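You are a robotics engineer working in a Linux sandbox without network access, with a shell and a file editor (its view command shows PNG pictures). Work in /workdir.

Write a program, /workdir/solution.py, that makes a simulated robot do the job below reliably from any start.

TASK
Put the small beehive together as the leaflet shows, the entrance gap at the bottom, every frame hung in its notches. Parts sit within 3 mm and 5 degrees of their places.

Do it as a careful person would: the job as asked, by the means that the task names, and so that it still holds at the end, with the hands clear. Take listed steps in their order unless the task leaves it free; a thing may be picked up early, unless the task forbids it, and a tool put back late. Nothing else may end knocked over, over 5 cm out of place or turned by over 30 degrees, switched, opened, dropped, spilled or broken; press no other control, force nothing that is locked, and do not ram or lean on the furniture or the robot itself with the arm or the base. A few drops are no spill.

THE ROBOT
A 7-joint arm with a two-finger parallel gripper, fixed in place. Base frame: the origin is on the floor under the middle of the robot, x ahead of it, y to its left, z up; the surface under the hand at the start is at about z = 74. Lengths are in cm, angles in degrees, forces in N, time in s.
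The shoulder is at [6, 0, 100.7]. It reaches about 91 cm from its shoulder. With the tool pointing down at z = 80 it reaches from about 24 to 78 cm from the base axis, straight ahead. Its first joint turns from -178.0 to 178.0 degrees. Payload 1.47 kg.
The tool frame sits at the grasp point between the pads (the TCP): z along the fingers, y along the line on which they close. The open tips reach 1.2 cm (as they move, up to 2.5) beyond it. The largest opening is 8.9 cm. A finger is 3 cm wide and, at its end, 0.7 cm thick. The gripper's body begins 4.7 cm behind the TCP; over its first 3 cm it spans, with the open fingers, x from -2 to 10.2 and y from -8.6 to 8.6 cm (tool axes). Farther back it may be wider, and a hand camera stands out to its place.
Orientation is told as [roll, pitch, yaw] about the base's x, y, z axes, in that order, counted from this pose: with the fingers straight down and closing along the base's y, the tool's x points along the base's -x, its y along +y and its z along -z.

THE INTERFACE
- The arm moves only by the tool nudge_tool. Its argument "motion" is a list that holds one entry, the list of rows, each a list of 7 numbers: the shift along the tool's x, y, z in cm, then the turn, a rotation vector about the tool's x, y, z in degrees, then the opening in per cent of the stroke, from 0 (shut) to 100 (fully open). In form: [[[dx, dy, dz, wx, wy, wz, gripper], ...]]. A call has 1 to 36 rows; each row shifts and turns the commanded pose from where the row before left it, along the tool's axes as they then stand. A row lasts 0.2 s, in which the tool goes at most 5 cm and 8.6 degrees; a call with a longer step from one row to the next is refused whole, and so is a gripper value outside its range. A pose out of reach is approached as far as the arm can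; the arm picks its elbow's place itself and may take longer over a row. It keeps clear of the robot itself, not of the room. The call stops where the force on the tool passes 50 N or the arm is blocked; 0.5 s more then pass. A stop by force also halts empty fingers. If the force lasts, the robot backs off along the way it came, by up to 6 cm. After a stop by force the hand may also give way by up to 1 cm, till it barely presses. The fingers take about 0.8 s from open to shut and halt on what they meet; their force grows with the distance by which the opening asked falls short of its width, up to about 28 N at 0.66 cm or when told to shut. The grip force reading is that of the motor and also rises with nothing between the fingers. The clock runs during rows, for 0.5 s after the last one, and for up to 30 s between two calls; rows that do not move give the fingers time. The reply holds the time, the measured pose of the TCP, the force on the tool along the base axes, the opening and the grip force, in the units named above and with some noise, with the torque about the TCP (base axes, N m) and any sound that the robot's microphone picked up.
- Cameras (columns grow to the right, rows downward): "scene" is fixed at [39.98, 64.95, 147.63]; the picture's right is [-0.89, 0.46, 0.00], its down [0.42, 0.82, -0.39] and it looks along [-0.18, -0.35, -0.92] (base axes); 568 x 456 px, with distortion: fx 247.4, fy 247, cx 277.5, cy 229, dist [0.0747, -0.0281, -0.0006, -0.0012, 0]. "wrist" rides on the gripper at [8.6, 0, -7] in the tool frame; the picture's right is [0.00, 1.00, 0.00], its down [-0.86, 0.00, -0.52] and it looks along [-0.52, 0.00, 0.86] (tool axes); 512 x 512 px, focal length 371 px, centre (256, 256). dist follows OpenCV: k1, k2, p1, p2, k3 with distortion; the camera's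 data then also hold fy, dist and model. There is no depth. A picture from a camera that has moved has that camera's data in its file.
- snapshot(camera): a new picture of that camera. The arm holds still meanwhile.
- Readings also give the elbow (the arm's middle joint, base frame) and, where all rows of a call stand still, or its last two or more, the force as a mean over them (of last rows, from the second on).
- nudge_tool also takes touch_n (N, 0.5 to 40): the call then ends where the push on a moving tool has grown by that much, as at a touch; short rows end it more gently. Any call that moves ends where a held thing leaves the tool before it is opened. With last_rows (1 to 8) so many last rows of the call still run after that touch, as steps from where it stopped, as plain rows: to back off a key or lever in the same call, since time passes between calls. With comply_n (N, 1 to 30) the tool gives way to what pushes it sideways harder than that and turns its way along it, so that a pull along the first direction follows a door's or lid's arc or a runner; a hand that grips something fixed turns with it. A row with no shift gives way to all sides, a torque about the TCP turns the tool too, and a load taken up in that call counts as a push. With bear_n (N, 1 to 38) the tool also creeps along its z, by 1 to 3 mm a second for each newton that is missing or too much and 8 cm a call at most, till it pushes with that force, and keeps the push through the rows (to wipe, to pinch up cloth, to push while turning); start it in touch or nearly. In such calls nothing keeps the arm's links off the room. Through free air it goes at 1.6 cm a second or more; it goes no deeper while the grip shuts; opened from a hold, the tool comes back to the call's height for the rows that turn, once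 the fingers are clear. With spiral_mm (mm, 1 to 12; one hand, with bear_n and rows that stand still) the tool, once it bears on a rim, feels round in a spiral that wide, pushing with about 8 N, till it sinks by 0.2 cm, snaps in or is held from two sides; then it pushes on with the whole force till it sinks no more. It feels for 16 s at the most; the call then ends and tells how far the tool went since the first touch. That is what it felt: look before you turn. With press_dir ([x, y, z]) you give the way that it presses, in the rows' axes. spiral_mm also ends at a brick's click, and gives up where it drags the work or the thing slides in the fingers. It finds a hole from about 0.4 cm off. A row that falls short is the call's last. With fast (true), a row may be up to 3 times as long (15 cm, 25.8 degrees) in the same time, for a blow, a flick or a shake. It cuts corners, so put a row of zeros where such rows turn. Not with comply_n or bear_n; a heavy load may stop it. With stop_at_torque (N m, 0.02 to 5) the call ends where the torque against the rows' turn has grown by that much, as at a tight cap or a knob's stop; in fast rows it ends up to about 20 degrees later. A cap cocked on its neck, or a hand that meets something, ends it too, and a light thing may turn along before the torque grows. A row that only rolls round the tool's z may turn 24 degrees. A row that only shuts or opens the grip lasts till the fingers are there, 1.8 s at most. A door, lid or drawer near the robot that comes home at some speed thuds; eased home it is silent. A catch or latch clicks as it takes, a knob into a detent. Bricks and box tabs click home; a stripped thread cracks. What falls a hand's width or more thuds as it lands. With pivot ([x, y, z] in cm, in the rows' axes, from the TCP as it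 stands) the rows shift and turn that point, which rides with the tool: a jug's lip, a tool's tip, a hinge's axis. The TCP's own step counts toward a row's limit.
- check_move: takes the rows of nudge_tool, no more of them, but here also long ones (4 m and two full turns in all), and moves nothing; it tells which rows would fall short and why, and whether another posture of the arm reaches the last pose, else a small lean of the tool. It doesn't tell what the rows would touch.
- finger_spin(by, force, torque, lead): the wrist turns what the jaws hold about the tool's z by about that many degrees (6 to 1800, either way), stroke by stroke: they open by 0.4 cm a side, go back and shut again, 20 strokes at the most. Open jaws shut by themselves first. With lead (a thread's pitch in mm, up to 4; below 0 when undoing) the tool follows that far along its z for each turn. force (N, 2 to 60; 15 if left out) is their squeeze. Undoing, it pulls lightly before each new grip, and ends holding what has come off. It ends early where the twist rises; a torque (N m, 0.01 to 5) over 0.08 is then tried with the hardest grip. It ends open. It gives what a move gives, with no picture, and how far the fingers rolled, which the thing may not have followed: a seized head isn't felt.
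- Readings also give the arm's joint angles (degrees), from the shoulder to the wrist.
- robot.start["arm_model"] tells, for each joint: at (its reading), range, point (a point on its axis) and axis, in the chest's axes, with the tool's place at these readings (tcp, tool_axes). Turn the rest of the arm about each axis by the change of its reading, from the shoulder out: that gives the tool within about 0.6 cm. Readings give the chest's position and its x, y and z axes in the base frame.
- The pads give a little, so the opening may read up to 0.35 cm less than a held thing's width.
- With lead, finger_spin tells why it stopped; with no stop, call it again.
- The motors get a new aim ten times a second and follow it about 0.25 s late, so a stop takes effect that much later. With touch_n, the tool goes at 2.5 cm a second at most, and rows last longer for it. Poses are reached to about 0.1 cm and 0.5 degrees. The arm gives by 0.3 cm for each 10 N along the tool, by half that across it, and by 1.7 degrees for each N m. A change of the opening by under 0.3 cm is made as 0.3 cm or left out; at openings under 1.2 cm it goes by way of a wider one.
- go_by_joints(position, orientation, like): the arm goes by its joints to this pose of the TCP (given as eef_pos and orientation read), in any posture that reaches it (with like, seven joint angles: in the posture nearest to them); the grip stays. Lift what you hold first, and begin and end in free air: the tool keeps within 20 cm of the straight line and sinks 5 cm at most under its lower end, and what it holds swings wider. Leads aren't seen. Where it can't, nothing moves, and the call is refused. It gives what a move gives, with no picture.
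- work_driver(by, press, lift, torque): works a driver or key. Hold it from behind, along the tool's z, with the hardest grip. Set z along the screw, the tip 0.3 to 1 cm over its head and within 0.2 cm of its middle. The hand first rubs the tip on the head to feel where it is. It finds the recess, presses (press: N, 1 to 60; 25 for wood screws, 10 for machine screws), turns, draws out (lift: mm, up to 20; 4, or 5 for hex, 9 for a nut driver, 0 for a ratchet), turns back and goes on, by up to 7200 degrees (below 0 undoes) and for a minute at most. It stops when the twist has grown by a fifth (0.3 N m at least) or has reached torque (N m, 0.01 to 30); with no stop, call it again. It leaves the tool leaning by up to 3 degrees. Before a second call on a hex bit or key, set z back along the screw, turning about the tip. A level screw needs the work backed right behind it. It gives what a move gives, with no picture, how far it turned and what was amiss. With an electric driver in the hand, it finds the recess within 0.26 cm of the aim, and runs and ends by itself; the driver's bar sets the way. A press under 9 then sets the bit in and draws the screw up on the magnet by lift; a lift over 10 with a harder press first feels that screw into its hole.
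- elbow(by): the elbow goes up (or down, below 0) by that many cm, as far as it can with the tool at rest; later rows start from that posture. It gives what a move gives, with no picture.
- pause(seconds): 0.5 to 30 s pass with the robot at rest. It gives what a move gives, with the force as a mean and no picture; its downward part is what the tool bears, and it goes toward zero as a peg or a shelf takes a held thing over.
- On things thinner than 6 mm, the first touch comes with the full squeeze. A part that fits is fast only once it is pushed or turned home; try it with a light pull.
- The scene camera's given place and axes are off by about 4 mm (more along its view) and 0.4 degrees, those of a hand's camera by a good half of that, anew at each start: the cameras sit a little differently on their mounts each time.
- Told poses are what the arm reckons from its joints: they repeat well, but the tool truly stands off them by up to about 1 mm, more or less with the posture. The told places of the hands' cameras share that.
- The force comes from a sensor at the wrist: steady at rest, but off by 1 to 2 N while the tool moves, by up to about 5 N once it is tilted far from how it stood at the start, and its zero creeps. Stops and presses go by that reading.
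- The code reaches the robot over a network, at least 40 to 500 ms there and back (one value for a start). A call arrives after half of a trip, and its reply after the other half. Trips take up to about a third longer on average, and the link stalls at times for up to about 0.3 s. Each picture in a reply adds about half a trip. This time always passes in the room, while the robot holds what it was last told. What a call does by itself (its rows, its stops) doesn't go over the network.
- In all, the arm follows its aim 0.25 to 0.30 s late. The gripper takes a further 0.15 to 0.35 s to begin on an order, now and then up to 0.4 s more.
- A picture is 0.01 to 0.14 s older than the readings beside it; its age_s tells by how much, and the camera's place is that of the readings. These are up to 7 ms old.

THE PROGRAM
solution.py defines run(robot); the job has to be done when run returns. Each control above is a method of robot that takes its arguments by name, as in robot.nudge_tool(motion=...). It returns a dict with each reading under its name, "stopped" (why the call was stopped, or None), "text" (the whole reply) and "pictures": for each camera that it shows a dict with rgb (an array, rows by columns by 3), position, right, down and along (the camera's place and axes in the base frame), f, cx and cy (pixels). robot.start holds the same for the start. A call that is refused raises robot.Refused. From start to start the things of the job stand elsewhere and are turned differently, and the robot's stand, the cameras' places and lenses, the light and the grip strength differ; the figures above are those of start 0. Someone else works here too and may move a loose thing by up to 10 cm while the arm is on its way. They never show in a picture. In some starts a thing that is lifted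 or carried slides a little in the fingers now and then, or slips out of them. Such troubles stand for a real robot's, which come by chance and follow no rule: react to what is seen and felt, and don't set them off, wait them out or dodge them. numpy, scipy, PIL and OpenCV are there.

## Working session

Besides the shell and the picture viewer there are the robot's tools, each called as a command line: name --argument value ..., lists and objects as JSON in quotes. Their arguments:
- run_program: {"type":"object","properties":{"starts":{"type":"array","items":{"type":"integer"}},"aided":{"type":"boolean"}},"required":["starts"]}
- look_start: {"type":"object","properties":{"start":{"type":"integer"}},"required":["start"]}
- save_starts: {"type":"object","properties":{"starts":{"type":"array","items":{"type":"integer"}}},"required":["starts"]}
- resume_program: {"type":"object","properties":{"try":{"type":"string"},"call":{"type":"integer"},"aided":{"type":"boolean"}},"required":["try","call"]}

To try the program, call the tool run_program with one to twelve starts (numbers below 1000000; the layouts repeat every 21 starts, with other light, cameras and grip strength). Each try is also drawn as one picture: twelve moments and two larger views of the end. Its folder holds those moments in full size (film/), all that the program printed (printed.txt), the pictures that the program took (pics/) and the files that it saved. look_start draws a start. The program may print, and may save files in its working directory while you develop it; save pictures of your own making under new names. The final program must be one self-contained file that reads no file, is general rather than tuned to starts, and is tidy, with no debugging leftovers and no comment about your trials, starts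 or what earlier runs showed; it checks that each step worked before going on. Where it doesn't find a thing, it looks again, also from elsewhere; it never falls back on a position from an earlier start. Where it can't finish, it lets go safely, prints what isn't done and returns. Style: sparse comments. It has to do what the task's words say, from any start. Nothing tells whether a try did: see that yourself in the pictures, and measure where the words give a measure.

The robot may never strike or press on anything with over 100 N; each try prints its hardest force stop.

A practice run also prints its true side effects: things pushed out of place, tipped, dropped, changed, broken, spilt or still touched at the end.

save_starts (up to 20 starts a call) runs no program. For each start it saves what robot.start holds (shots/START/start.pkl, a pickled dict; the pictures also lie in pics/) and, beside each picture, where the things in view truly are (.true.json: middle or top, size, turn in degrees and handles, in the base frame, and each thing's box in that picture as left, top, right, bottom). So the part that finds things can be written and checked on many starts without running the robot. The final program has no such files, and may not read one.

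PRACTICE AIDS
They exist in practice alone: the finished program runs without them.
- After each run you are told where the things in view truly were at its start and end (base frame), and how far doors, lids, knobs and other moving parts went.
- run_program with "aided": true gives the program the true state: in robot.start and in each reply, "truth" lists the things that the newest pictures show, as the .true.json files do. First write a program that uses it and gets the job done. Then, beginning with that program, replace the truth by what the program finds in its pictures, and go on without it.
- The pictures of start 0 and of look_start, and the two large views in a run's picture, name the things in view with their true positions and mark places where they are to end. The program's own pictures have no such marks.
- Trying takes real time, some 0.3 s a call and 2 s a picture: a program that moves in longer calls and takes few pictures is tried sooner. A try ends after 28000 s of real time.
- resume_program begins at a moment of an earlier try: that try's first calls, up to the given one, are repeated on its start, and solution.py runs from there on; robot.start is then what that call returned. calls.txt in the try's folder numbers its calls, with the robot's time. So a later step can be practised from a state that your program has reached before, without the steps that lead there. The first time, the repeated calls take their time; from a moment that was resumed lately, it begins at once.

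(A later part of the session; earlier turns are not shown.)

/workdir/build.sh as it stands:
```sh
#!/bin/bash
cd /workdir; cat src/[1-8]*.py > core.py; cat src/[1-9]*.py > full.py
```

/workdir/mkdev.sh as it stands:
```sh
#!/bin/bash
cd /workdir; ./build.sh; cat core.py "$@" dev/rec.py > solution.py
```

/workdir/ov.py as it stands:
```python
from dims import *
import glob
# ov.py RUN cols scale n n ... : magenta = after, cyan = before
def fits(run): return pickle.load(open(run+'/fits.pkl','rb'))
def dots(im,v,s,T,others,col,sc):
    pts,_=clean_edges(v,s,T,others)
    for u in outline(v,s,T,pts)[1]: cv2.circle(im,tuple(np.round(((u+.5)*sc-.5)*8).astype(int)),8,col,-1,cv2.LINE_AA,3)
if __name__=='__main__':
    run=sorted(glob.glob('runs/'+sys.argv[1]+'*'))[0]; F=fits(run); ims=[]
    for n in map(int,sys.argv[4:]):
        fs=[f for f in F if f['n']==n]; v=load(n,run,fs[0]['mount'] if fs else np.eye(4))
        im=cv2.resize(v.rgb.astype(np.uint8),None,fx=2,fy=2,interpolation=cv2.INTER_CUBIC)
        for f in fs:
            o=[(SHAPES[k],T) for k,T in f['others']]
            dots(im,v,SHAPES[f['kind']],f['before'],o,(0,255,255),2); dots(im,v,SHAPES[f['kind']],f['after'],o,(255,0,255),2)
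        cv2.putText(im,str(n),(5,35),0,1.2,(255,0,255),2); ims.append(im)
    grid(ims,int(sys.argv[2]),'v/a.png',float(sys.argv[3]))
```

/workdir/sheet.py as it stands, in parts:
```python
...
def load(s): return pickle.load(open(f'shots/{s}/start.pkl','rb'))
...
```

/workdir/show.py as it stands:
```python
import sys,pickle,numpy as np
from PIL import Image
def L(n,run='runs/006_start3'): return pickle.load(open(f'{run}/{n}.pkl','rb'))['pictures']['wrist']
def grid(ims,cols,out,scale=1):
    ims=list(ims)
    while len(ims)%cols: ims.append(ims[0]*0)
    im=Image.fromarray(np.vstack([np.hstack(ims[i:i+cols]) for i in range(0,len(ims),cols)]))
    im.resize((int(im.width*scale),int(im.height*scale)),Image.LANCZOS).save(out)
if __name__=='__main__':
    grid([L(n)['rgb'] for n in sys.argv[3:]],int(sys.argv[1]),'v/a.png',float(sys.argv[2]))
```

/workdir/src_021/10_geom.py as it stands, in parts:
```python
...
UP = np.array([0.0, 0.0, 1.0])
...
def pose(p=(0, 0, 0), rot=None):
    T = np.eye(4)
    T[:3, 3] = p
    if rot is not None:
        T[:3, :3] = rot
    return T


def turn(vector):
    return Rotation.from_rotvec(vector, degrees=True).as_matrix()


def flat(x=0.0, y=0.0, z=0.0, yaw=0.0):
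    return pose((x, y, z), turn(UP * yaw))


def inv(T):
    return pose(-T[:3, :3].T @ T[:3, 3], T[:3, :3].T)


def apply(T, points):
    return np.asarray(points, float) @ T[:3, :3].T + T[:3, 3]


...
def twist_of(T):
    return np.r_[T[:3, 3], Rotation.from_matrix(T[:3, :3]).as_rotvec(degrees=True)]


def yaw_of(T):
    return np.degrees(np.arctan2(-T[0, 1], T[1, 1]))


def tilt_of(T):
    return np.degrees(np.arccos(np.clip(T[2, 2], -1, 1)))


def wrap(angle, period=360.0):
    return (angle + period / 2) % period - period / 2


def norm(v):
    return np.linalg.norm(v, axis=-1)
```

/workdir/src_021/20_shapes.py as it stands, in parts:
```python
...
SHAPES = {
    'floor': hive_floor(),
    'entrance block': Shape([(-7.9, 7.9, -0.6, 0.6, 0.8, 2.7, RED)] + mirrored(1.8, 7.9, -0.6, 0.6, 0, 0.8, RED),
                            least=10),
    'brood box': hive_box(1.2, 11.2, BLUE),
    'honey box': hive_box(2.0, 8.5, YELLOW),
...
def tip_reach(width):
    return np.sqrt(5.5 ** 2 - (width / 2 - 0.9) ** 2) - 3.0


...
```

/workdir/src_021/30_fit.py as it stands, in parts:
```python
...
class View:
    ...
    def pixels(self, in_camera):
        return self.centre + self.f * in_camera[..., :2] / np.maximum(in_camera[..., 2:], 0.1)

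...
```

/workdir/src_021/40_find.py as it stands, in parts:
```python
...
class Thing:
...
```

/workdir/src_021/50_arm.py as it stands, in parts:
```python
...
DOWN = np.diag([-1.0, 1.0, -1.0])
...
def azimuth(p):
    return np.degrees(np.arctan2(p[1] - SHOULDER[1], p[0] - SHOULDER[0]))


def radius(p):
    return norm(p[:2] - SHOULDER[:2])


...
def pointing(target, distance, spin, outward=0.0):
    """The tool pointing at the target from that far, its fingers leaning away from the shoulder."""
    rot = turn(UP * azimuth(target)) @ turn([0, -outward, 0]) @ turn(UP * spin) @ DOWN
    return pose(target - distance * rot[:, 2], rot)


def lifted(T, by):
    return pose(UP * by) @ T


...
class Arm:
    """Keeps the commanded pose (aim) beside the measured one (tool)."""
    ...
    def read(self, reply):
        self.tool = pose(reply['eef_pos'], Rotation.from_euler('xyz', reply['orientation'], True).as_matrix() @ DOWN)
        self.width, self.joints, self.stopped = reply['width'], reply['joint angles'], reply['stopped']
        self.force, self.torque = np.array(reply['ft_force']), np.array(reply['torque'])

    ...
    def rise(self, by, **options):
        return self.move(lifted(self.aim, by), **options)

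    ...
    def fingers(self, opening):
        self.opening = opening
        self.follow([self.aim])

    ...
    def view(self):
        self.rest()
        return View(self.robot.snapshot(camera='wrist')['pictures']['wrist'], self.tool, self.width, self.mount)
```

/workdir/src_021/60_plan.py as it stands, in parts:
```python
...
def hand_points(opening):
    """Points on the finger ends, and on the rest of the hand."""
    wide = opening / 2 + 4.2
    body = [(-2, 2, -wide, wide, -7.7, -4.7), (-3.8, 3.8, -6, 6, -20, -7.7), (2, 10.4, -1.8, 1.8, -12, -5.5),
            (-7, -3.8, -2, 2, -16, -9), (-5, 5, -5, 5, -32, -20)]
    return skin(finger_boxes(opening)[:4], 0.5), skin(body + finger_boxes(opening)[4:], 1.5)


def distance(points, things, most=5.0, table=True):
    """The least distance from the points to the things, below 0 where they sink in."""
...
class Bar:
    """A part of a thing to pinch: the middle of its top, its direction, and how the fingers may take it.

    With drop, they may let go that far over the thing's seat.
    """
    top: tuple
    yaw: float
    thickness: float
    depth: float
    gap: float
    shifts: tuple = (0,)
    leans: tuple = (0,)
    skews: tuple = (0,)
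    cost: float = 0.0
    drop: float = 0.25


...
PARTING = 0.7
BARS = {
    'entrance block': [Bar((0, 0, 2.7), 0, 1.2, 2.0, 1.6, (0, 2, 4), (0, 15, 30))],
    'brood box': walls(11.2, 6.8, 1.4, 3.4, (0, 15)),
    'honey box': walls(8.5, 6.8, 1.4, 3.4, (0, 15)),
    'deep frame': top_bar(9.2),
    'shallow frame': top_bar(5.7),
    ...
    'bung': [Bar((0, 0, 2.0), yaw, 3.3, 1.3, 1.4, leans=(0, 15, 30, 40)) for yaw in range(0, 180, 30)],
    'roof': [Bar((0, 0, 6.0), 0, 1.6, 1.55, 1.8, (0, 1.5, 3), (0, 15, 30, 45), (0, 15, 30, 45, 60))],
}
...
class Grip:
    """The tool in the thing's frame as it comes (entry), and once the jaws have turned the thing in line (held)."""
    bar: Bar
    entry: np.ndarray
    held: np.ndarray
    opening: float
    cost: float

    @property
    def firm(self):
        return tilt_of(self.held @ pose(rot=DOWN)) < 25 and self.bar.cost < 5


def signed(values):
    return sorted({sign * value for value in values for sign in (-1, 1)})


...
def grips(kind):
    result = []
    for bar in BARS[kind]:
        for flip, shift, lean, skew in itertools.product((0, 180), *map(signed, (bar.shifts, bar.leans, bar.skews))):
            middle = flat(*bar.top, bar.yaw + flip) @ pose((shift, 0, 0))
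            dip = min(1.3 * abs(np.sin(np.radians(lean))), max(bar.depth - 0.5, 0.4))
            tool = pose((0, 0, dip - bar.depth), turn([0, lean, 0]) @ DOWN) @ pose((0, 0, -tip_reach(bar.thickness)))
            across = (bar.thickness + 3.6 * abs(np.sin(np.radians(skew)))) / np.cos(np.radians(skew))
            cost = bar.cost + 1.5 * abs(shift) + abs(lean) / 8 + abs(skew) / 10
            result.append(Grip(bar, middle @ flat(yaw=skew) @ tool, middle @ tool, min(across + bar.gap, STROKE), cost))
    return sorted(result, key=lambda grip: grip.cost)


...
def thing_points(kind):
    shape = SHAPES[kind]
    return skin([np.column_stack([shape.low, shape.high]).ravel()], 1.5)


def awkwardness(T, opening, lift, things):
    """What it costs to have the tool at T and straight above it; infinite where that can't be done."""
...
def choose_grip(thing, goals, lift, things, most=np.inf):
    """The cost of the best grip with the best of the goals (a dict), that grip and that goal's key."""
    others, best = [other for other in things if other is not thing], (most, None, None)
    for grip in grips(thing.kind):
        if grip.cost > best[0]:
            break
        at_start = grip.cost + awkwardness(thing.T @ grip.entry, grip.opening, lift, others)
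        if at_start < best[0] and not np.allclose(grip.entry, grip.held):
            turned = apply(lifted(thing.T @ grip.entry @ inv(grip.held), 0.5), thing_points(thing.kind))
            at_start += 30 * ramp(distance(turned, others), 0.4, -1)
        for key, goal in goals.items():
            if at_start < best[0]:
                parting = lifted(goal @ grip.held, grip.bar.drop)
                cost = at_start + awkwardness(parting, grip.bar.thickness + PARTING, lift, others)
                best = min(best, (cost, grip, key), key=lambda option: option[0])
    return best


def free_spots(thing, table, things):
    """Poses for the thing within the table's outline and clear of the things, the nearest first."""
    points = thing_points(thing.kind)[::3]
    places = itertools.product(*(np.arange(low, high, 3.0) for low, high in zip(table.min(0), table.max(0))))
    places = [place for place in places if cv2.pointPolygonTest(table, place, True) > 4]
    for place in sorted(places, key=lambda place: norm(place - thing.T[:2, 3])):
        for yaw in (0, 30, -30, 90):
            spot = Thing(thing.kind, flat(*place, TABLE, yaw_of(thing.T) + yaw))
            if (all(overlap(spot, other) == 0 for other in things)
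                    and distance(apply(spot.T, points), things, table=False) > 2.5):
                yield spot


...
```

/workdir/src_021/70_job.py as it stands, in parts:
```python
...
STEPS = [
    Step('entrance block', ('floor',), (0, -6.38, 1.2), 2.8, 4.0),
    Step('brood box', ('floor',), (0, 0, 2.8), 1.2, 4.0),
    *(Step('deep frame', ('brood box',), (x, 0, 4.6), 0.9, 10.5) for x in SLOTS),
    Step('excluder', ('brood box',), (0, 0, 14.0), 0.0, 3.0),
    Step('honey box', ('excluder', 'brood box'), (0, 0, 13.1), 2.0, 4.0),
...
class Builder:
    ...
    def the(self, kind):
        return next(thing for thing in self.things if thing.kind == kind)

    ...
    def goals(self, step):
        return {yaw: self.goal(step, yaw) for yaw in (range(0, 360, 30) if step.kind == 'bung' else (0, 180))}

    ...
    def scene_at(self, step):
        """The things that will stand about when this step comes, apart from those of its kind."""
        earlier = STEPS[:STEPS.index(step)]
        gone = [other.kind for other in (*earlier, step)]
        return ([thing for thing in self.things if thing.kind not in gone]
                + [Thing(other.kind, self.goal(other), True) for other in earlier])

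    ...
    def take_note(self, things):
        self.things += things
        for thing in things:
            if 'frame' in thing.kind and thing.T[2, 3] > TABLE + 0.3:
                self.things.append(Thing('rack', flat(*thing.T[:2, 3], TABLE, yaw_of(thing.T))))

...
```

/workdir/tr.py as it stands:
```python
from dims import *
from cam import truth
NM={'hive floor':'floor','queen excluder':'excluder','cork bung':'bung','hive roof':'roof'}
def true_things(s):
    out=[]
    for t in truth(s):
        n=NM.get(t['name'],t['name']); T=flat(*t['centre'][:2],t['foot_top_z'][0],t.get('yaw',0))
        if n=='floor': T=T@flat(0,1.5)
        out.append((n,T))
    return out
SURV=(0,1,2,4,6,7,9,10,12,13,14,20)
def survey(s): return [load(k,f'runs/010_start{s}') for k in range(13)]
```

```bash
cd /workdir; cat > t18.py <<E
from tr import *
for s in range(21):
    th=[Thing(k,T) for k,T in pickle.load(open(f'lay/{s}.pkl','rb'))]
    r=[t for t in th if t.kind=='roof'][0]
    near=sorted((round(distance(apply(r.T,thing_points('roof')),[t],most=30,table=False),1),t.kind) for t in th if t is not r)[:4]
    print(s,r.T[:2,3].round(1),'r %.1f'%radius(r.T[:3,3]),'alpha %.0f'%wrap(yaw_of(r.T)-azimuth(r.T[:3,3]),180),[(float(a),b) for a,b in near])
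E
python t18.py; cat sheet.py | head -30
```

```text
0 [90.8  7. ] r 85.1 alpha -40 [(2.9, 'crown board'), (2.9, 'honey box'), (8.1, 'shallow frame'), (11.4, 'shallow frame')]
1 [89.4 13.1] r 84.4 alpha 13 [(4.0, 'crown board'), (4.1, 'honey box'), (13.1, 'shallow frame'), (15.0, 'leaflet')]
2 [ 59.5 -59.2] r 79.8 alpha -36 [(3.8, 'honey box'), (5.6, 'crown board'), (11.4, 'leaflet'), (11.9, 'shallow frame')]
3 [ 59.9 -59. ] r 79.9 alpha -38 [(2.9, 'honey box'), (4.7, 'crown board'), (8.3, 'shallow frame'), (9.1, 'shallow frame')]
4 [88.9  8.5] r 83.3 alpha -59 [(2.9, 'crown board'), (3.9, 'honey box'), (8.0, 'shallow frame'), (11.3, 'shallow frame')]
5 [ 60.8 -64.8] r 84.9 alpha -40 [(2.6, 'honey box'), (3.1, 'crown board'), (9.6, 'shallow frame'), (10.8, 'leaflet')]
6 [92.4 10. ] r 87.0 alpha 37 [(2.0, 'honey box'), (8.5, 'crown board'), (12.4, 'leaflet'), (15.4, 'shallow frame')]
7 [91.8  6. ] r 86.0 alpha 60 [(3.7, 'honey box'), (4.3, 'leaflet'), (4.6, 'crown board'), (15.7, 'shallow frame')]
8 [ 63.7 -58. ] r 81.8 alpha -44 [(2.3, 'crown board'), (5.1, 'honey box'), (6.4, 'leaflet'), (11.0, 'shallow frame')]
9 [90.1  2. ] r 84.1 alpha 37 [(1.7, 'honey box'), (5.4, 'shallow frame'), (6.8, 'crown board'), (7.4, 'shallow frame')]
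10 [ 55.9 -69.2] r 85.3 alpha -35 [(2.3, 'honey box'), (3.1, 'crown board'), (8.8, 'leaflet'), (10.7, 'shallow frame')]
11 [ 68.2 -58.9] r 85.7 alpha 66 [(3.0, 'crown board'), (7.1, 'leaflet'), (7.7, 'honey box'), (14.6, 'shallow frame')]
12 [ 63.4 -54. ] r 78.8 alpha 11 [(1.6, 'honey box'), (3.1, 'crown board'), (16.2, 'shallow frame'), (16.8, 'leaflet')]
13 [93.6 -0.5] r 87.6 alpha -44 [(1.9, 'honey box'), (3.2, 'leaflet'), (3.9, 'crown board'), (7.0, 'shallow frame')]
14 [ 67.2 -52.4] r 80.6 alpha -37 [(4.1, 'leaflet'), (4.6, 'honey box'), (5.5, 'crown board'), (19.4, 'shallow frame')]
15 [ 54.9 -60.5] r 77.8 alpha -39 [(2.7, 'honey box'), (3.7, 'crown board'), (10.2, 'shallow frame'), (12.5, 'shallow frame')]
16 [ 57.4 -63.5] r 81.7 alpha 62 [(4.0, 'crown board'), (4.6, 'honey box'), (12.2, 'shallow frame'), (15.2, 'shallow frame')]
17 [87.5  8.4] r 82.0 alpha -50 [(2.6, 'crown board'), (3.7, 'honey box'), (9.3, 'shallow frame'), (12.3, 'shallow frame')]
18 [90.7  7.3] r 85.0 alpha -64 [(3.0, 'honey box'), (9.5, 'crown board'), (14.8, 'shallow frame'), (15.3, 'shallow frame')]
19 [87.  11.4] r 81.8 alpha -46 [(4.0, 'honey box'), (5.0, 'crown board'), (9.4, 'leaflet'), (11.5, 'shallow frame')]
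20 [ 61.2 -67. ] r 86.8 alpha 56 [(3.6, 'crown board'), (4.2, 'honey box'), (6.7, 'shallow frame'), (10.1, 'shallow frame')]
import pickle, numpy as np, cv2, sys
from PIL import Image
def load(s): return pickle.load(open(f'shots/{s}/start.pkl','rb'))
for g in range(5):
    rows=[]
    ims=[]
    for s in range(g*4,g*4+4):
        d=load(s)
        a=d['pictures']['scene']['rgb']; b=d['pictures']['wrist']['rgb']
        c=np.zeros((520,1090,3),np.uint8)
        c[:a.shape[0],:a.shape[1]]=a[:520,:570]; c[:512,575:575+512]=b[:512,:512]
        cv2.putText(c,str(s),(5,505),0,1,(255,255,0),2)
        ims.append(c)
    Image.fromarray(np.vstack([np.hstack(ims[:2]),np.hstack(ims[2:])])).save(f'v/sheet{g}.png')
```

```bash
cd /workdir; cat > dev/b.py <<E
def run(robot):
    arm=Arm(robot); arm.opening=0
    arm.read(robot.pause(seconds=0.5)); arm.aim=arm.tool
    r=robot.nudge_tool(motion=[[[0,0,0,0,0,0,0]]*2],bear_n=9,spiral_mm=3,press_dir=[0,0,1])
    print(r['text']); arm.read(r); arm.aim=arm.tool
    arm.view()
    arm.fingers(2.1); arm.rise(4,step=0.6); arm.opening=4; arm.rise(9); arm.view()
E
./mkdev.sh dev/b.py; sed -n 344,350p runs/021_start15/calls.txt | cut -c1-150
```

```text
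344 540.1 s snapshot
345 541.2 s nudge_tool
346 545.7 s nudge_tool
347 546.8 s pause
348 546.9 s snapshot
349 548.8 s nudge_tool
350 549.8 s pause
```

resume_program --try "021_start15" --call 348

```text
start 15: the program ran to its end; ended at 566 s after 9 calls; force stops 0; side effects: none; picture: runs/022_start15/film.png
truly, at the start (base frame, cm): hive floor middle [44.4, -14.8, 76.0], turned -175.0 degrees; entrance block middle [25.3, -16.4, 75.4], turned -93.0 degrees; brood box middle [56.9, 10.1, 79.6], turned 54.0 degrees; deep frame middle [33.7, 14.4, 79.2], turned -87.0 degrees; deep frame middle [33.8, 11.0, 79.2], turned -87.0 degrees; deep frame middle [34.0, 7.6, 79.2], turned -87.0 degrees; deep frame middle [34.2, 4.2, 79.2], turned -87.0 degrees; deep frame middle [34.3, 0.8, 79.2], turned -87.0 degrees; queen excluder middle [34.6, 36.0, 74.5], turned -7.0 degrees; honey box middle [56.8, -37.6, 78.2], turned -86.0 degrees; shallow frame middle [33.5, -29.2, 77.4], turned -95.0 degrees; shallow frame middle [33.2, -32.6, 77.4], turned -95.0 degrees; shallow frame middle [32.9, -36.0, 77.4], turned -95.0 degrees; shallow frame middle [32.7, -39.4, 77.4], turned -95.0 degrees; shallow frame middle [32.4, -42.8, 77.4], turned -95.0 degrees; crown board middle [34.4, -57.9, 74.5], turned -99.0 degrees
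truly, at the end (base frame, cm): hive floor middle [44.3, -14.8, 76.0], turned -174.0 degrees; entrance block middle [43.9, -9.9, 76.5], turned -174.0 degrees; brood box middle [44.5, -16.3, 82.4], turned 6.0 degrees; deep frame middle [44.5, -16.3, 83.2], turned -174.0 degrees; deep frame middle [47.5, -15.9, 83.2], turned -174.0 degrees; deep frame middle [50.5, -15.7, 83.2], turned -174.0 degrees; deep frame middle [38.6, -16.9, 83.2], turned -174.0 degrees; deep frame middle [41.6, -16.5, 83.2], turned -174.0 degrees; queen excluder middle [44.6, -16.3, 88.5], turned 6.0 degrees; honey box middle [44.6, -16.2, 91.3], turned 6.0 degrees; shallow frame middle [32.9, 22.6, 76.8], turned -94.0 degrees; shallow frame middle [33.2, -32.6, 77.4], turned -95.0 degrees; shallow frame middle [32.9, -36.0, 77.4], turned -95.0 degrees; shallow frame middle [32.7, -39.4, 77.4], turned -95.0 degrees; shallow frame middle [32.4, -42.8, 77.4], turned -95.0 degrees; crown board middle [34.4, -57.9, 74.5], turned -99.0 degrees
time: 558.6
eef_pos: [43.94, -9.4, 95.08]
orientation: [0.7, -0.7, -174.2]
ft_force: [-3.5, -0.5, 0.0]
mean force: [-1.35, 1.39, 5.54]
torque: [0.2, 0.13, -0.03]
width: 1.39
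grasp_force: 28.0
joint angles: [-11.0, -13.6, -2.3, 133.9, -1.7, 60.1, -18.2]
elbow: [4.2, 0.1, 130.4]
joints allow a turn about the tool's z of: [200.0, -160.0]
the tool went since the first touch: [-0.11, 0.19, -0.44]
chest position: [-0.04, -0.02, 100.71]
chest axes: [[1.0, 0.0, 0.0002], [0.0, 1.0, 0.0], [-0.0002, 0.0, 1.0]]
stopped in row 2: it sank and bears again, or is held from two sides; the commanded pose is now the measured one
```

```bash
cd /workdir
python - <<'E'
import re
p='src/60_plan.py'; s=open(p).read()
s=s.replace("""    skews: tuple = (0,)
""","")
s=s.replace("(0, 1.5, 3), (0, 15, 30, 45), (0, 15, 30, 45, 60))],","(0, 1.5, 3), (0, 15, 30, 45))],")
s=s.replace('''    """The tool in the thing's frame as it comes (entry), and once the jaws have turned the thing in line (held)."""
    bar: Bar
    entry: np.ndarray
    held: np.ndarray
''','''    """The tool's pose in the thing's frame, and the opening with which it comes."""
    bar: Bar
    tool: np.ndarray
''')
s=s.replace("tilt_of(self.held @ pose(rot=DOWN)) < 25","tilt_of(self.tool @ pose(rot=DOWN)) < 25")
a=s.index("        for flip, shift, lean, skew in"); b=s.index("    return sorted(result, key=lambda grip")
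s=s[:a]+'''        for flip, shift, lean in itertools.product((0, 180), signed(bar.shifts), signed(bar.leans)):
            dip = min(1.3 * abs(np.sin(np.radians(lean))), max(bar.depth - 0.5, 0.4))
            tips = flat(*bar.top, bar.yaw + flip) @ pose((shift, 0, dip - bar.depth), turn([0, lean, 0]) @ DOWN)
            cost = bar.cost + 1.5 * abs(shift) + abs(lean) / 8
            result.append(Grip(bar, tips @ pose((0, 0, -tip_reach(bar.thickness))), bar.thickness + bar.gap, cost))
'''+s[b:]
a=s.index("        at_start = grip.cost + awk"); b=s.index("def free_spots")
s=s[:a]+'''        at_start = grip.cost + awkwardness(thing.T @ grip.tool, grip.opening, lift, others)
        for key, goal in goals.items():
            if at_start < best[0]:
                parting = lifted(goal @ grip.tool, grip.bar.drop)
                cost = at_start + awkwardness(parting, grip.bar.thickness + PARTING, lift, others)
                best = min(best, (cost, grip, key), key=lambda option: option[0])
    return best


def choose_hook(thing, things):
    """The cost of the best way to drag the thing nearer by its handle, the shut fingers behind that, and the pull."""
    bar, others = BARS[thing.kind][0], [other for other in things if other is not thing]
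    handle = max((thing.T @ flat(*bar.top, yaw) for yaw in (0, 180)), key=lambda T: radius(apply(T, (0, 1, 0))))
    near_end = min((-1, 1), key=lambda x: radius(apply(handle, (x, 0, 0))))
    gaps = [distance(apply(thing.T, thing_points(thing.kind)) - length * handle[:3, 1], others, table=False)
            for length in range(12)]
    length = len(list(itertools.takewhile(lambda gap: gap > min(2, gaps[0] - 0.3), gaps))) - 1
    best = (np.inf, None, None)
    for shift, lean in itertools.product((1.5, 2.5, 3.2), (15, 30, 45, 55)):
        tool = pointing(handle[:3, 3], 0, 180, lean)
        tips = apply(inv(handle) @ tool, hand_points(0)[0])
        tips[:, 2] -= (sink := tips[:, 2].min() + bar.depth - 0.1)
        x, y, _ = min(tips[tips[:, 2] < 0.1], key=lambda point: point[1])
        tool[:3, 3] = apply(handle, (near_end * shift - x, bar.thickness / 2 + 0.7 - y, -sink))
        pull = -length * handle[:3, 1]
        cost = shift + lean / 15 + sum(awkwardness(T, 0, 3, others) for T in (tool, pose(pull) @ tool))
        if length > 1 and cost < best[0]:
            best = (cost, Grip(bar, inv(thing.T) @ tool, 0.0, cost), pull)
    return best


'''+s[b:]
open(p,'w').write(s)
E
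cat > t19.py <<'E'
from tr import *
class B(Builder):
    def __init__(s): s.held=None
st=STEPS[-1]
for s in range(21):
    th=[Thing(k,T) for k,T in pickle.load(open(f'lay/{s}.pkl','rb'))]
    b=B(); b.things=[]; b.take_note(th); b.the('floor').placed=True
    roof=b.the('roof'); scene=b.scene_at(st); out=[]
    for k in range(4):
        c,g,_=choose_grip(roof,b.goals(st),st.lift,scene)
        c2,g2,_=choose_grip(roof,{0:roof.T},4.5,scene)
        lean=lambda g: g and round(tilt_of(g.tool@pose(rot=DOWN)))
        out.append('(r%.0f a%.0f direct %.1f L%s stage %.1f L%s)'%(radius(roof.T[:3,3]),wrap(yaw_of(roof.T)-azimuth(roof.T[:3,3]),180),c,lean(g),c2,lean(g2)))
        if g and g.firm: break
        c,h,pull=choose_hook(roof,scene)
        if not h: out.append('NOHOOK'); break
        a=wrap(yaw_of(roof.T)-azimuth(roof.T[:3,3]),180)
        out.append('pull %.0f c%.1f L%d'%(norm(pull),c,lean(h)))
        roof.T=pose(pull*(1-.7/norm(pull)))@roof.T@flat(yaw=-np.sign(a)*0.7*norm(pull))
    print(s,' '.join(out))
E
./build.sh; python t19.py
```

```text
0 (r85 a-40 direct 12.0 L45 stage 12.3 L45) pull 11 c5.8 L55 (r79 a-27 direct 4.8 L30 stage 4.3 L30) pull 11 c3.6 L30 (r75 a-12 direct 2.6 L15 stage 2.1 L15)
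1 (r84 a13 direct 6.6 L45 stage 6.0 L45) pull 11 c4.6 L45 (r83 a-2 direct 5.1 L30 stage 5.1 L30) pull 11 c4.6 L45 (r83 a13 direct 5.7 L30 stage 6.0 L45) pull 11 c4.6 L45 (r81 a-2 direct 4.4 L30 stage 3.8 L30) pull 11 c4.1 L30
2 (r80 a-36 direct 4.6 L30 stage 5.3 L30) pull 11 c3.6 L30 (r74 a-21 direct 2.1 L15 stage 2.2 L15)
3 (r80 a-38 direct 5.6 L30 stage 6.0 L30) pull 11 c3.6 L30 (r74 a-24 direct 2.7 L15 stage 2.3 L15)
4 (r83 a-59 direct inf LNone stage inf LNone) pull 11 c5.1 L45 (r75 a-47 direct 4.0 L15 stage 4.7 L15)
5 (r85 a-40 direct 11.2 L45 stage 12.1 L45) pull 11 c5.7 L55 (r79 a-27 direct 4.8 L30 stage 4.3 L30) pull 11 c3.6 L30 (r75 a-12 direct 2.6 L15 stage 2.1 L15)
6 (r87 a37 direct 15.2 L45 stage 14.8 L45) pull 10 c7.2 L55 (r82 a25 direct 5.7 L30 stage 6.0 L30) pull 2 c4.5 L45 (r81 a23 direct 5.0 L30 stage 4.7 L30) NOHOOK
7 (r86 a60 direct inf LNone stage inf LNone) pull 11 c7.1 L55 (r77 a49 direct 5.2 L30 stage 5.0 L30) pull 11 c3.6 L30 (r70 a35 direct 1.7 L0 stage 2.4 L0)
8 (r82 a-44 direct 7.1 L45 stage 7.7 L45) pull 11 c4.6 L45 (r75 a-30 direct 2.6 L15 stage 2.9 L15)
9 (r84 a37 direct 8.5 L45 stage 9.0 L45) pull 11 c8.1 L45 (r78 a23 direct 4.7 L30 stage 4.3 L30) pull 2 c3.5 L30 (r78 a21 direct 4.7 L30 stage 4.2 L30) NOHOOK
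10 (r85 a-35 direct inf LNone stage inf LNone) pull 11 c14.4 L45 (r80 a-21 direct 4.2 L30 stage 4.2 L30) pull 11 c3.6 L30 (r77 a-7 direct 2.8 L15 stage 3.5 L15)
11 (r86 a66 direct inf LNone stage inf LNone) pull 11 c7.0 L55 (r76 a55 direct 5.5 L30 stage 5.6 L30) pull 11 c3.6 L30 (r68 a42 direct 0.7 L0 stage 0.5 L0)
12 (r79 a11 direct 4.5 L30 stage 4.0 L30) pull 11 c3.6 L30 (r77 a-4 direct 3.7 L15 stage 3.8 L30)
13 (r88 a-44 direct inf LNone stage inf LNone) pull 11 c10.7 L55 (r81 a-31 direct 5.5 L30 stage 5.9 L30) pull 11 c4.1 L30 (r76 a-17 direct 3.0 L15 stage 2.9 L15)
14 (r81 a-37 direct 7.2 L30 stage 7.4 L30) pull 11 c4.2 L30 (r75 a-23 direct 2.6 L15 stage 2.3 L15)
15 (r78 a-39 direct 4.5 L30 stage 4.6 L30) pull 11 c3.6 L30 (r72 a-25 direct 2.3 L15 stage 2.3 L15)
16 (r82 a62 direct inf LNone stage inf LNone) pull 11 c4.5 L45 (r73 a51 direct 2.5 L15 stage 2.7 L15)
17 (r82 a-50 direct 9.7 L45 stage 10.4 L45) pull 11 c4.6 L45 (r74 a-37 direct 2.9 L15 stage 2.7 L15)
18 (r85 a-64 direct inf LNone stage inf LNone) pull 11 c6.4 L55 (r76 a-53 direct 5.1 L30 stage 4.9 L30) pull 2 c3.5 L30 (r75 a-51 direct 4.4 L15 stage 4.8 L30)
19 (r82 a-46 direct 9.4 L45 stage 8.7 L45) pull 11 c4.6 L45 (r75 a-33 direct 2.9 L15 stage 2.7 L15)
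20 (r87 a56 direct inf LNone stage inf LNone) pull 11 c8.2 L55 (r78 a44 direct 5.2 L30 stage 5.5 L30) pull 11 c3.6 L30 (r72 a30 direct 2.6 L15 stage 2.4 L15)
```

```bash
cd /workdir; cat > t20.py <<'E'
from dims import *
import glob,collections
D=collections.defaultdict(list)
for run in sorted(glob.glob('runs/02[01]_*')):
    F=pickle.load(open(run+'/fits.pkl','rb')); g0=None
    for f in F:
        if f['what']=='measure':
            if f['kind'] not in ('floor',) and g0 is not None and f['n']!=lastn: g0=None
            continue
        v=load(f['n'],run,f['mount']); lastn=f['n']
        if g0 is None or kind!=f['kind']: g0=inv(f['before'])@v.tool; kind=f['kind']
        pads=pose((0,0,tip_reach(f['bar'][0])-f['bar'][1]/2))
        D[kind].append(twist_of(inv(pads)@inv(f['grip'])@g0@pads))
np.set_printoptions(precision=2,suppress=True,linewidth=150)
for k,a in D.items():
    a=np.array(a); print(k,len(a)); print('  5%',np.percentile(a,5,0),' 95%',np.percentile(a,95,0)); print('  min',a.min(0),' max',a.max(0))
E
python t20.py
```

```text
entrance block 38
  5% [-0.04 -0.02 -0.01 -0.1  -0.02 -0.1 ]  95% [0.02 0.04 0.01 0.16 0.03 0.04]
  min [-0.07 -0.04 -0.01 -0.13 -0.02 -0.15]  max [0.03 0.05 0.01 0.22 0.04 0.05]
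brood box 36
  5% [-0.04 -0.05 -0.02 -0.86 -0.34 -0.04]  95% [0.06 0.05 0.86 0.87 0.06 0.11]
  min [-0.05 -0.08 -0.02 -0.88 -0.35 -0.06]  max [0.07 0.07 0.86 0.91 0.08 0.17]
deep frame 181
  5% [-0.08 -0.03 -0.02 -0.17 -0.31 -0.08]  95% [0.06 0.03 0.2  0.12 0.2  0.07]
  min [-0.11 -0.05 -0.11 -0.29 -1.07 -0.16]  max [0.19 0.04 0.56 0.35 0.7  0.13]
excluder 36
  5% [-0.04 -0.07 -0.02 -0.36 -0.03 -0.05]  95% [0.07 0.02 0.02 0.37 0.03 0.15]
  min [-0.06 -0.07 -0.02 -0.6  -0.04 -0.06]  max [0.09 0.04 0.02 0.63 0.04 0.17]
honey box 111
  5% [-0.1  -0.05 -0.21 -0.77 -0.07 -0.07]  95% [0.02 0.06 0.95 0.83 6.15 0.09]
  min [-0.17 -0.07 -0.22 -1.35 -0.09 -0.1 ]  max [ 0.03  0.08  0.95  1.75 12.91  0.16]
shallow frame 167
  5% [-0.05 -0.03 -0.09 -0.16 -0.65 -0.12]  95% [0.09 0.03 0.23 0.14 0.75 0.07]
  min [-0.11 -0.05 -0.26 -0.41 -2.91 -0.29]  max [1.22 0.05 0.45 0.4  1.37 0.15]
crown board 30
  5% [-0.03 -0.05 -0.01 -1.81 -0.06 -0.08]  95% [0.04 0.03 0.46 0.22 0.81 0.11]
  min [-0.05 -0.05 -0.01 -1.93 -0.34 -0.09]  max [0.06 0.04 0.63 0.41 1.08 0.18]
bung 40
  5% [-0.15 -0.03 -0.1  -0.23 -2.54 -0.01]  95% [ 0.05  0.04  0.13  0.14 -0.    0.03]
  min [-0.18 -0.05 -0.11 -0.38 -2.55 -0.04]  max [0.05 0.04 0.28 0.17 0.68 0.04]
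roof 33
  5% [-0.04 -0.   -0.03 -0.16 -0.27 -0.05]  95% [0.03 0.05 0.03 0.6  0.05 0.18]
  min [-0.05 -0.01 -0.05 -0.17 -0.28 -0.1 ]  max [0.05 0.07 0.05 0.72 0.09 0.24]
```

```bash
cd /workdir; for d in runs/02[01]_*; do echo "## $d"; awk '/===== bung/{f=1} /===== roof/{f=0} / view V/{v=$3} f&&/^(plan|confirm|grip|touch|check|measure|TROUBLE)/{print v,$0}' $d/log.txt | grep -E "plan|touch|check|measure bung|TROU" | cut -c1-140; done
```

```text
## runs/020_start0
## runs/020_start2
V097 plan bung 0.1 1.3 [0.0, 0.0, 3.1, -0.0, -0.0, -150.0]
V098 measure bung sup 1.00 weak 1.00 n 129 col 0.99 [-0.05, -0.03, -0.03, -0.0, 0.0, -0.0] [39.7, 22.33, 73.97]
V098 TROUBLE the fingers missed the bung
V098 plan bung 0.1 1.3 [0.0, 0.0, 3.1, -0.0, -0.0, -150.0]
V099 measure bung sup 0.02 weak 0.02 n 128 col 0.00 [0.0, 0.03, 0.0, -0.0, -0.0, 0.0] [39.7, 22.36, 73.97]
V102 plan bung 0.1 1.3 [0.0, 0.0, 3.1, -0.0, -0.0, -150.0]
V103 measure bung sup 1.00 weak 1.00 n 128 col 0.98 [-0.05, -0.05, -0.03, -0.0, 0.0, -0.0] [42.43, 15.7, 73.97]
V107 touch [0.03, 0.04, 0.19, -0.18, -0.14, 0.07] [0.1, -0.2, 0.6] [0.03, 0.03, 0.04]
V108 measure bung sup 0.75 weak 0.76 n 128 col 0.99 [-0.04, 0.01, -0.02, 0.0, 0.0, -0.0] [53.94, -11.0, 95.58]
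V108 check bung [-0.04, 0.01, -0.02, 0.0, 0.0, -0.0] ok
## runs/020_start5
V097 plan bung 0.1 1.3 [0.0, 0.0, 3.1, -0.0, -0.0, -150.0]
V098 measure bung sup 1.00 weak 1.00 n 125 col 0.93 [-0.09, -0.02, -0.03, -0.0, 0.0, -0.0] [58.89, 23.13, 73.96]
V102 touch [0.03, 0.03, -0.07, -0.25, -0.2, -0.07] [-0.3, -0.1, -0.2] [0.02, -0.03, 0.0]
V103 measure bung sup 0.72 weak 0.71 n 127 col 0.92 [0.0, -0.01, -0.02, -0.0, 0.0, -0.0] [58.24, -16.24, 95.58]
V103 check bung [0.0, -0.01, -0.02, -0.0, 0.0, -0.0] ok
## runs/020_start6
V099 plan bung 1.6 1.3 [0.0, 0.0, 3.1, -0.0, -0.0, -90.0]
V100 measure bung sup 1.00 weak 1.00 n 124 col 0.79 [-0.05, -0.04, -0.02, -0.01, 0.0, -0.0] [17.8, 70.09, 73.97]
V104 touch [-0.03, 0.05, -0.05, 0.06, -0.17, -0.03] [-0.2, 0.0, 0.5] [0.0, 0.01, -0.01]
V105 measure bung sup 0.88 weak 0.76 n 87 col 0.77 [-0.04, 0.02, -0.21, 0.95, 0.27, 0.0] [50.49, 33.41, 95.39]
V105 check bung [-0.04, 0.02, -0.21, 0.95, 0.27, 0.0] ok
## runs/021_start0
V097 plan bung 1.8 1.3 [0.0, 0.0, 3.1, 0.0, 0.0, -30.0]
V098 measure bung sup 1.00 weak 1.00 n 128 col 0.95 [0.01, -0.05, -0.03, -0.0, -0.0, 0.0] [18.66, 51.12, 73.97]
V102 touch [-0.0, 0.03, -0.08, -0.02, -0.14, 0.04] [0.0, 0.2, 0.1] [-0.05, 0.01, 0.0]
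V103 measure bung sup 0.74 weak 0.69 n 127 col 1.00 [-0.05, 0.02, -0.02, -0.0, -0.0, 0.0] [52.67, 35.65, 95.58]
V103 check bung [-0.05, 0.02, -0.02, -0.0, -0.0, 0.0] ok
## runs/021_start1
V097 plan bung 1.9 1.3 [-0.0, -0.6, 3.4, 11.8, 11.8, -89.4]
V098 measure bung sup 1.00 weak 1.00 n 104 col 0.99 [-0.11, 0.0, -0.01, 0.0, 0.0, 0.0] [11.68, 71.47, 73.98]
V102 touch [-0.03, 0.04, -0.2, 0.87, -0.08, -0.31] [-0.1, 0.0, 0.3] [-0.03, 0.0, 0.0]
V103 measure bung sup 0.98 weak 0.96 n 78 col 1.00 [-0.06, 0.03, -0.32, 1.11, 0.05, 0.0] [48.98, 42.75, 95.28]
V103 check bung [-0.06, 0.03, -0.32, 1.11, 0.05, 0.0] BAD
V103 TROUBLE the bung is not at its place
V103 plan bung 0.8 1.3 [0.0, 0.0, 3.1, -0.0, -0.0, -90.0]
V104 measure bung sup 0.94 weak 0.91 n 88 col 0.99 [-0.03, -0.08, -0.02, -0.14, 0.34, -0.0] [48.9, 42.72, 95.26]
V108 touch [-0.03, -0.03, -0.25, 0.03, -0.07, 0.01] [0.0, -0.8, 8.5] [-0.19, -0.01, -0.01]
V109 measure bung sup 0.89 weak 0.80 n 89 col 1.00 [-0.04, 0.02, -0.19, 0.87, 0.06, -0.0] [48.91, 42.82, 95.41]
V109 check bung [-0.04, 0.02, -0.19, 0.87, 0.06, -0.0] ok
## runs/021_start10
V100 plan bung 0.1 1.3 [0.0, 0.0, 3.1, -0.0, -0.0, -150.0]
V101 measure bung sup 1.00 weak 1.00 n 128 col 0.96 [-0.03, -0.03, -0.03, -0.0, 0.0, -0.0] [52.82, 29.54, 73.96]
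V105 touch [0.03, 0.01, 0.19, 0.01, 0.08, 0.07] [0.0, 0.9, 0.1] [-0.14, 0.05, 0.0]
V106 measure bung sup 0.89 weak 0.89 n 128 col 0.93 [0.0, -0.01, -0.0, 0.0, 0.0, 0.0] [44.51, -20.77, 95.6]
V106 check bung [0.0, -0.01, -0.0, 0.0, 0.0, 0.0] ok
## runs/021_start13
V102 plan bung 0.1 1.3 [0.0, 0.0, 3.1, -0.0, -0.0, -120.0]
V103 measure bung sup 0.98 weak 0.97 n 128 col 0.96 [-0.06, -0.02, -0.03, -0.0, 0.0, -0.0] [35.81, 56.21, 73.97]
V107 touch [-0.03, 0.01, 0.08, -0.34, 0.08, 0.17] [0.7, 0.2, -0.2] [-0.03, 0.08, 0.01]
V108 measure bung sup 0.76 weak 0.77 n 125 col 0.95 [-0.01, -0.01, -0.01, -0.0, 0.0, 0.0] [56.58, 24.16, 95.59]
V108 check bung [-0.01, -0.01, -0.01, -0.0, 0.0, 0.0] ok
## runs/021_start15
## runs/021_start4
V102 plan bung 2.3 1.3 [-0.0, -0.6, 3.4, 11.8, 11.8, -89.4]
V103 measure bung sup 1.00 weak 0.99 n 106 col 0.48 [0.04, -0.01, -0.02, -0.0, -0.0, -0.0] [24.91, 73.78, 73.98]
V107 touch [-0.03, -0.1, -0.27, -0.75, -0.04, 0.14] [0.1, -0.3, -0.2] [0.07, -0.03, -0.02]
V108 measure bung sup 0.80 weak 0.73 n 103 col 0.97 [-0.01, 0.03, -0.02, 0.0, -0.0, -0.0] [50.89, 37.92, 95.58]
V108 check bung [-0.01, 0.03, -0.02, 0.0, -0.0, -0.0] ok
## runs/021_start7
V100 plan bung 2.4 1.3 [-0.5, 0.3, 3.4, -19.6, 5.3, 148.9]
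V101 measure bung sup 1.00 weak 1.00 n 96 col 0.55 [0.04, 0.08, -0.0, 0.0, 0.0, 0.0] [40.13, 21.05, 74.0]
V105 touch [0.03, -0.01, -0.06, 0.03, 0.01, -0.01] [0.1, 0.1, 0.7] [-0.01, 0.03, 0.01]
V106 measure bung sup 0.92 weak 0.90 n 78 col 0.98 [-0.01, 0.03, -0.18, -0.68, -1.55, 0.0] [51.62, 33.1, 95.42]
V106 check bung [-0.01, 0.03, -0.18, -0.68, -1.55, 0.0] ok
## runs/021_start9
V100 plan bung 0.2 1.3 [0.0, 0.0, 3.1, -0.0, -0.0, -90.0]
V101 measure bung sup 0.97 weak 0.94 n 128 col 0.97 [0.01, -0.09, -0.03, -0.01, -0.0, 0.0] [23.64, 66.67, 73.97]
V101 TROUBLE the fingers missed the bung
V101 plan bung 0.2 1.3 [0.0, 0.0, 3.1, -0.0, -0.0, -90.0]
V102 measure bung sup 0.17 weak 0.17 n 128 col 0.00 [-1.21, -0.76, -0.0, -0.0, -0.07, -2.0] [22.43, 65.91, 73.96]
V105 plan bung 2.1 1.3 [-0.3, -0.5, 3.4, 15.7, 9.1, -119.2]
V106 measure bung sup 0.81 weak 0.62 n 101 col 0.97 [0.03, -0.06, -0.01, 0.0, -0.0, 0.0] [30.38, 69.24, 73.99]
V110 touch [0.04, 0.13, 0.22, 0.2, -0.01, -0.11] [-1.0, -0.4, 0.0] [0.01, -0.1, 0.01]
V112 touch [0.02, 0.1, 0.21, 0.21, 0.02, -0.14] [-0.9, -0.6, 0.1] [0.03, -0.09, 0.01]
V114 touch [0.02, 0.15, 0.28, -0.17, 0.18, -0.12] [-0.6, -0.2, -0.1] [0.04, -0.1, 0.02]
V116 touch [0.05, -0.08, 0.12, 0.3, 0.01, -0.1] [-0.6, -0.1, -0.3] [0.05, -0.09, 0.02]
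V117 measure bung sup 0.76 weak 0.70 n 100 col 0.98 [-0.03, -0.07, 0.01, 0.0, 0.0, 0.0] [52.49, 25.12, 95.61]
V117 check bung [-0.03, -0.07, 0.01, 0.0, 0.0, 0.0] ok
```

```bash
cd /workdir; python - <<'E'
import sys; sys.argv=['x']
from ov import *
ims=[]
for run,n in (('021_start1',103),('021_start1',104),('021_start1',109),('021_start0',103),('021_start7',106),('021_start10',106)):
    run='runs/'+run; F=fits(run); fs=[f for f in F if f['n']==n and f['kind']=='bung']; v=load(n,run,fs[0]['mount']); f=fs[0]
    im=cv2.resize(v.rgb.astype(np.uint8),None,fx=4,fy=4,interpolation=cv2.INTER_CUBIC)
    o=[(SHAPES[k],T) for k,T in f['others']]
    dots(im,v,SHAPES['bung'],f['before'],o,(0,255,255),4); dots(im,v,SHAPES['bung'],f['after'],o,(255,0,255),4)
    c=(v.pixels(apply(inv(v.camera),f['after'][:3,3]+UP))*4).astype(int)
    ims.append(cv2.getRectSubPix(im,(480,480),tuple(map(float,c))))
grid(ims,3,'v/a.png',1.0)
E
```

```text
(no output)
```

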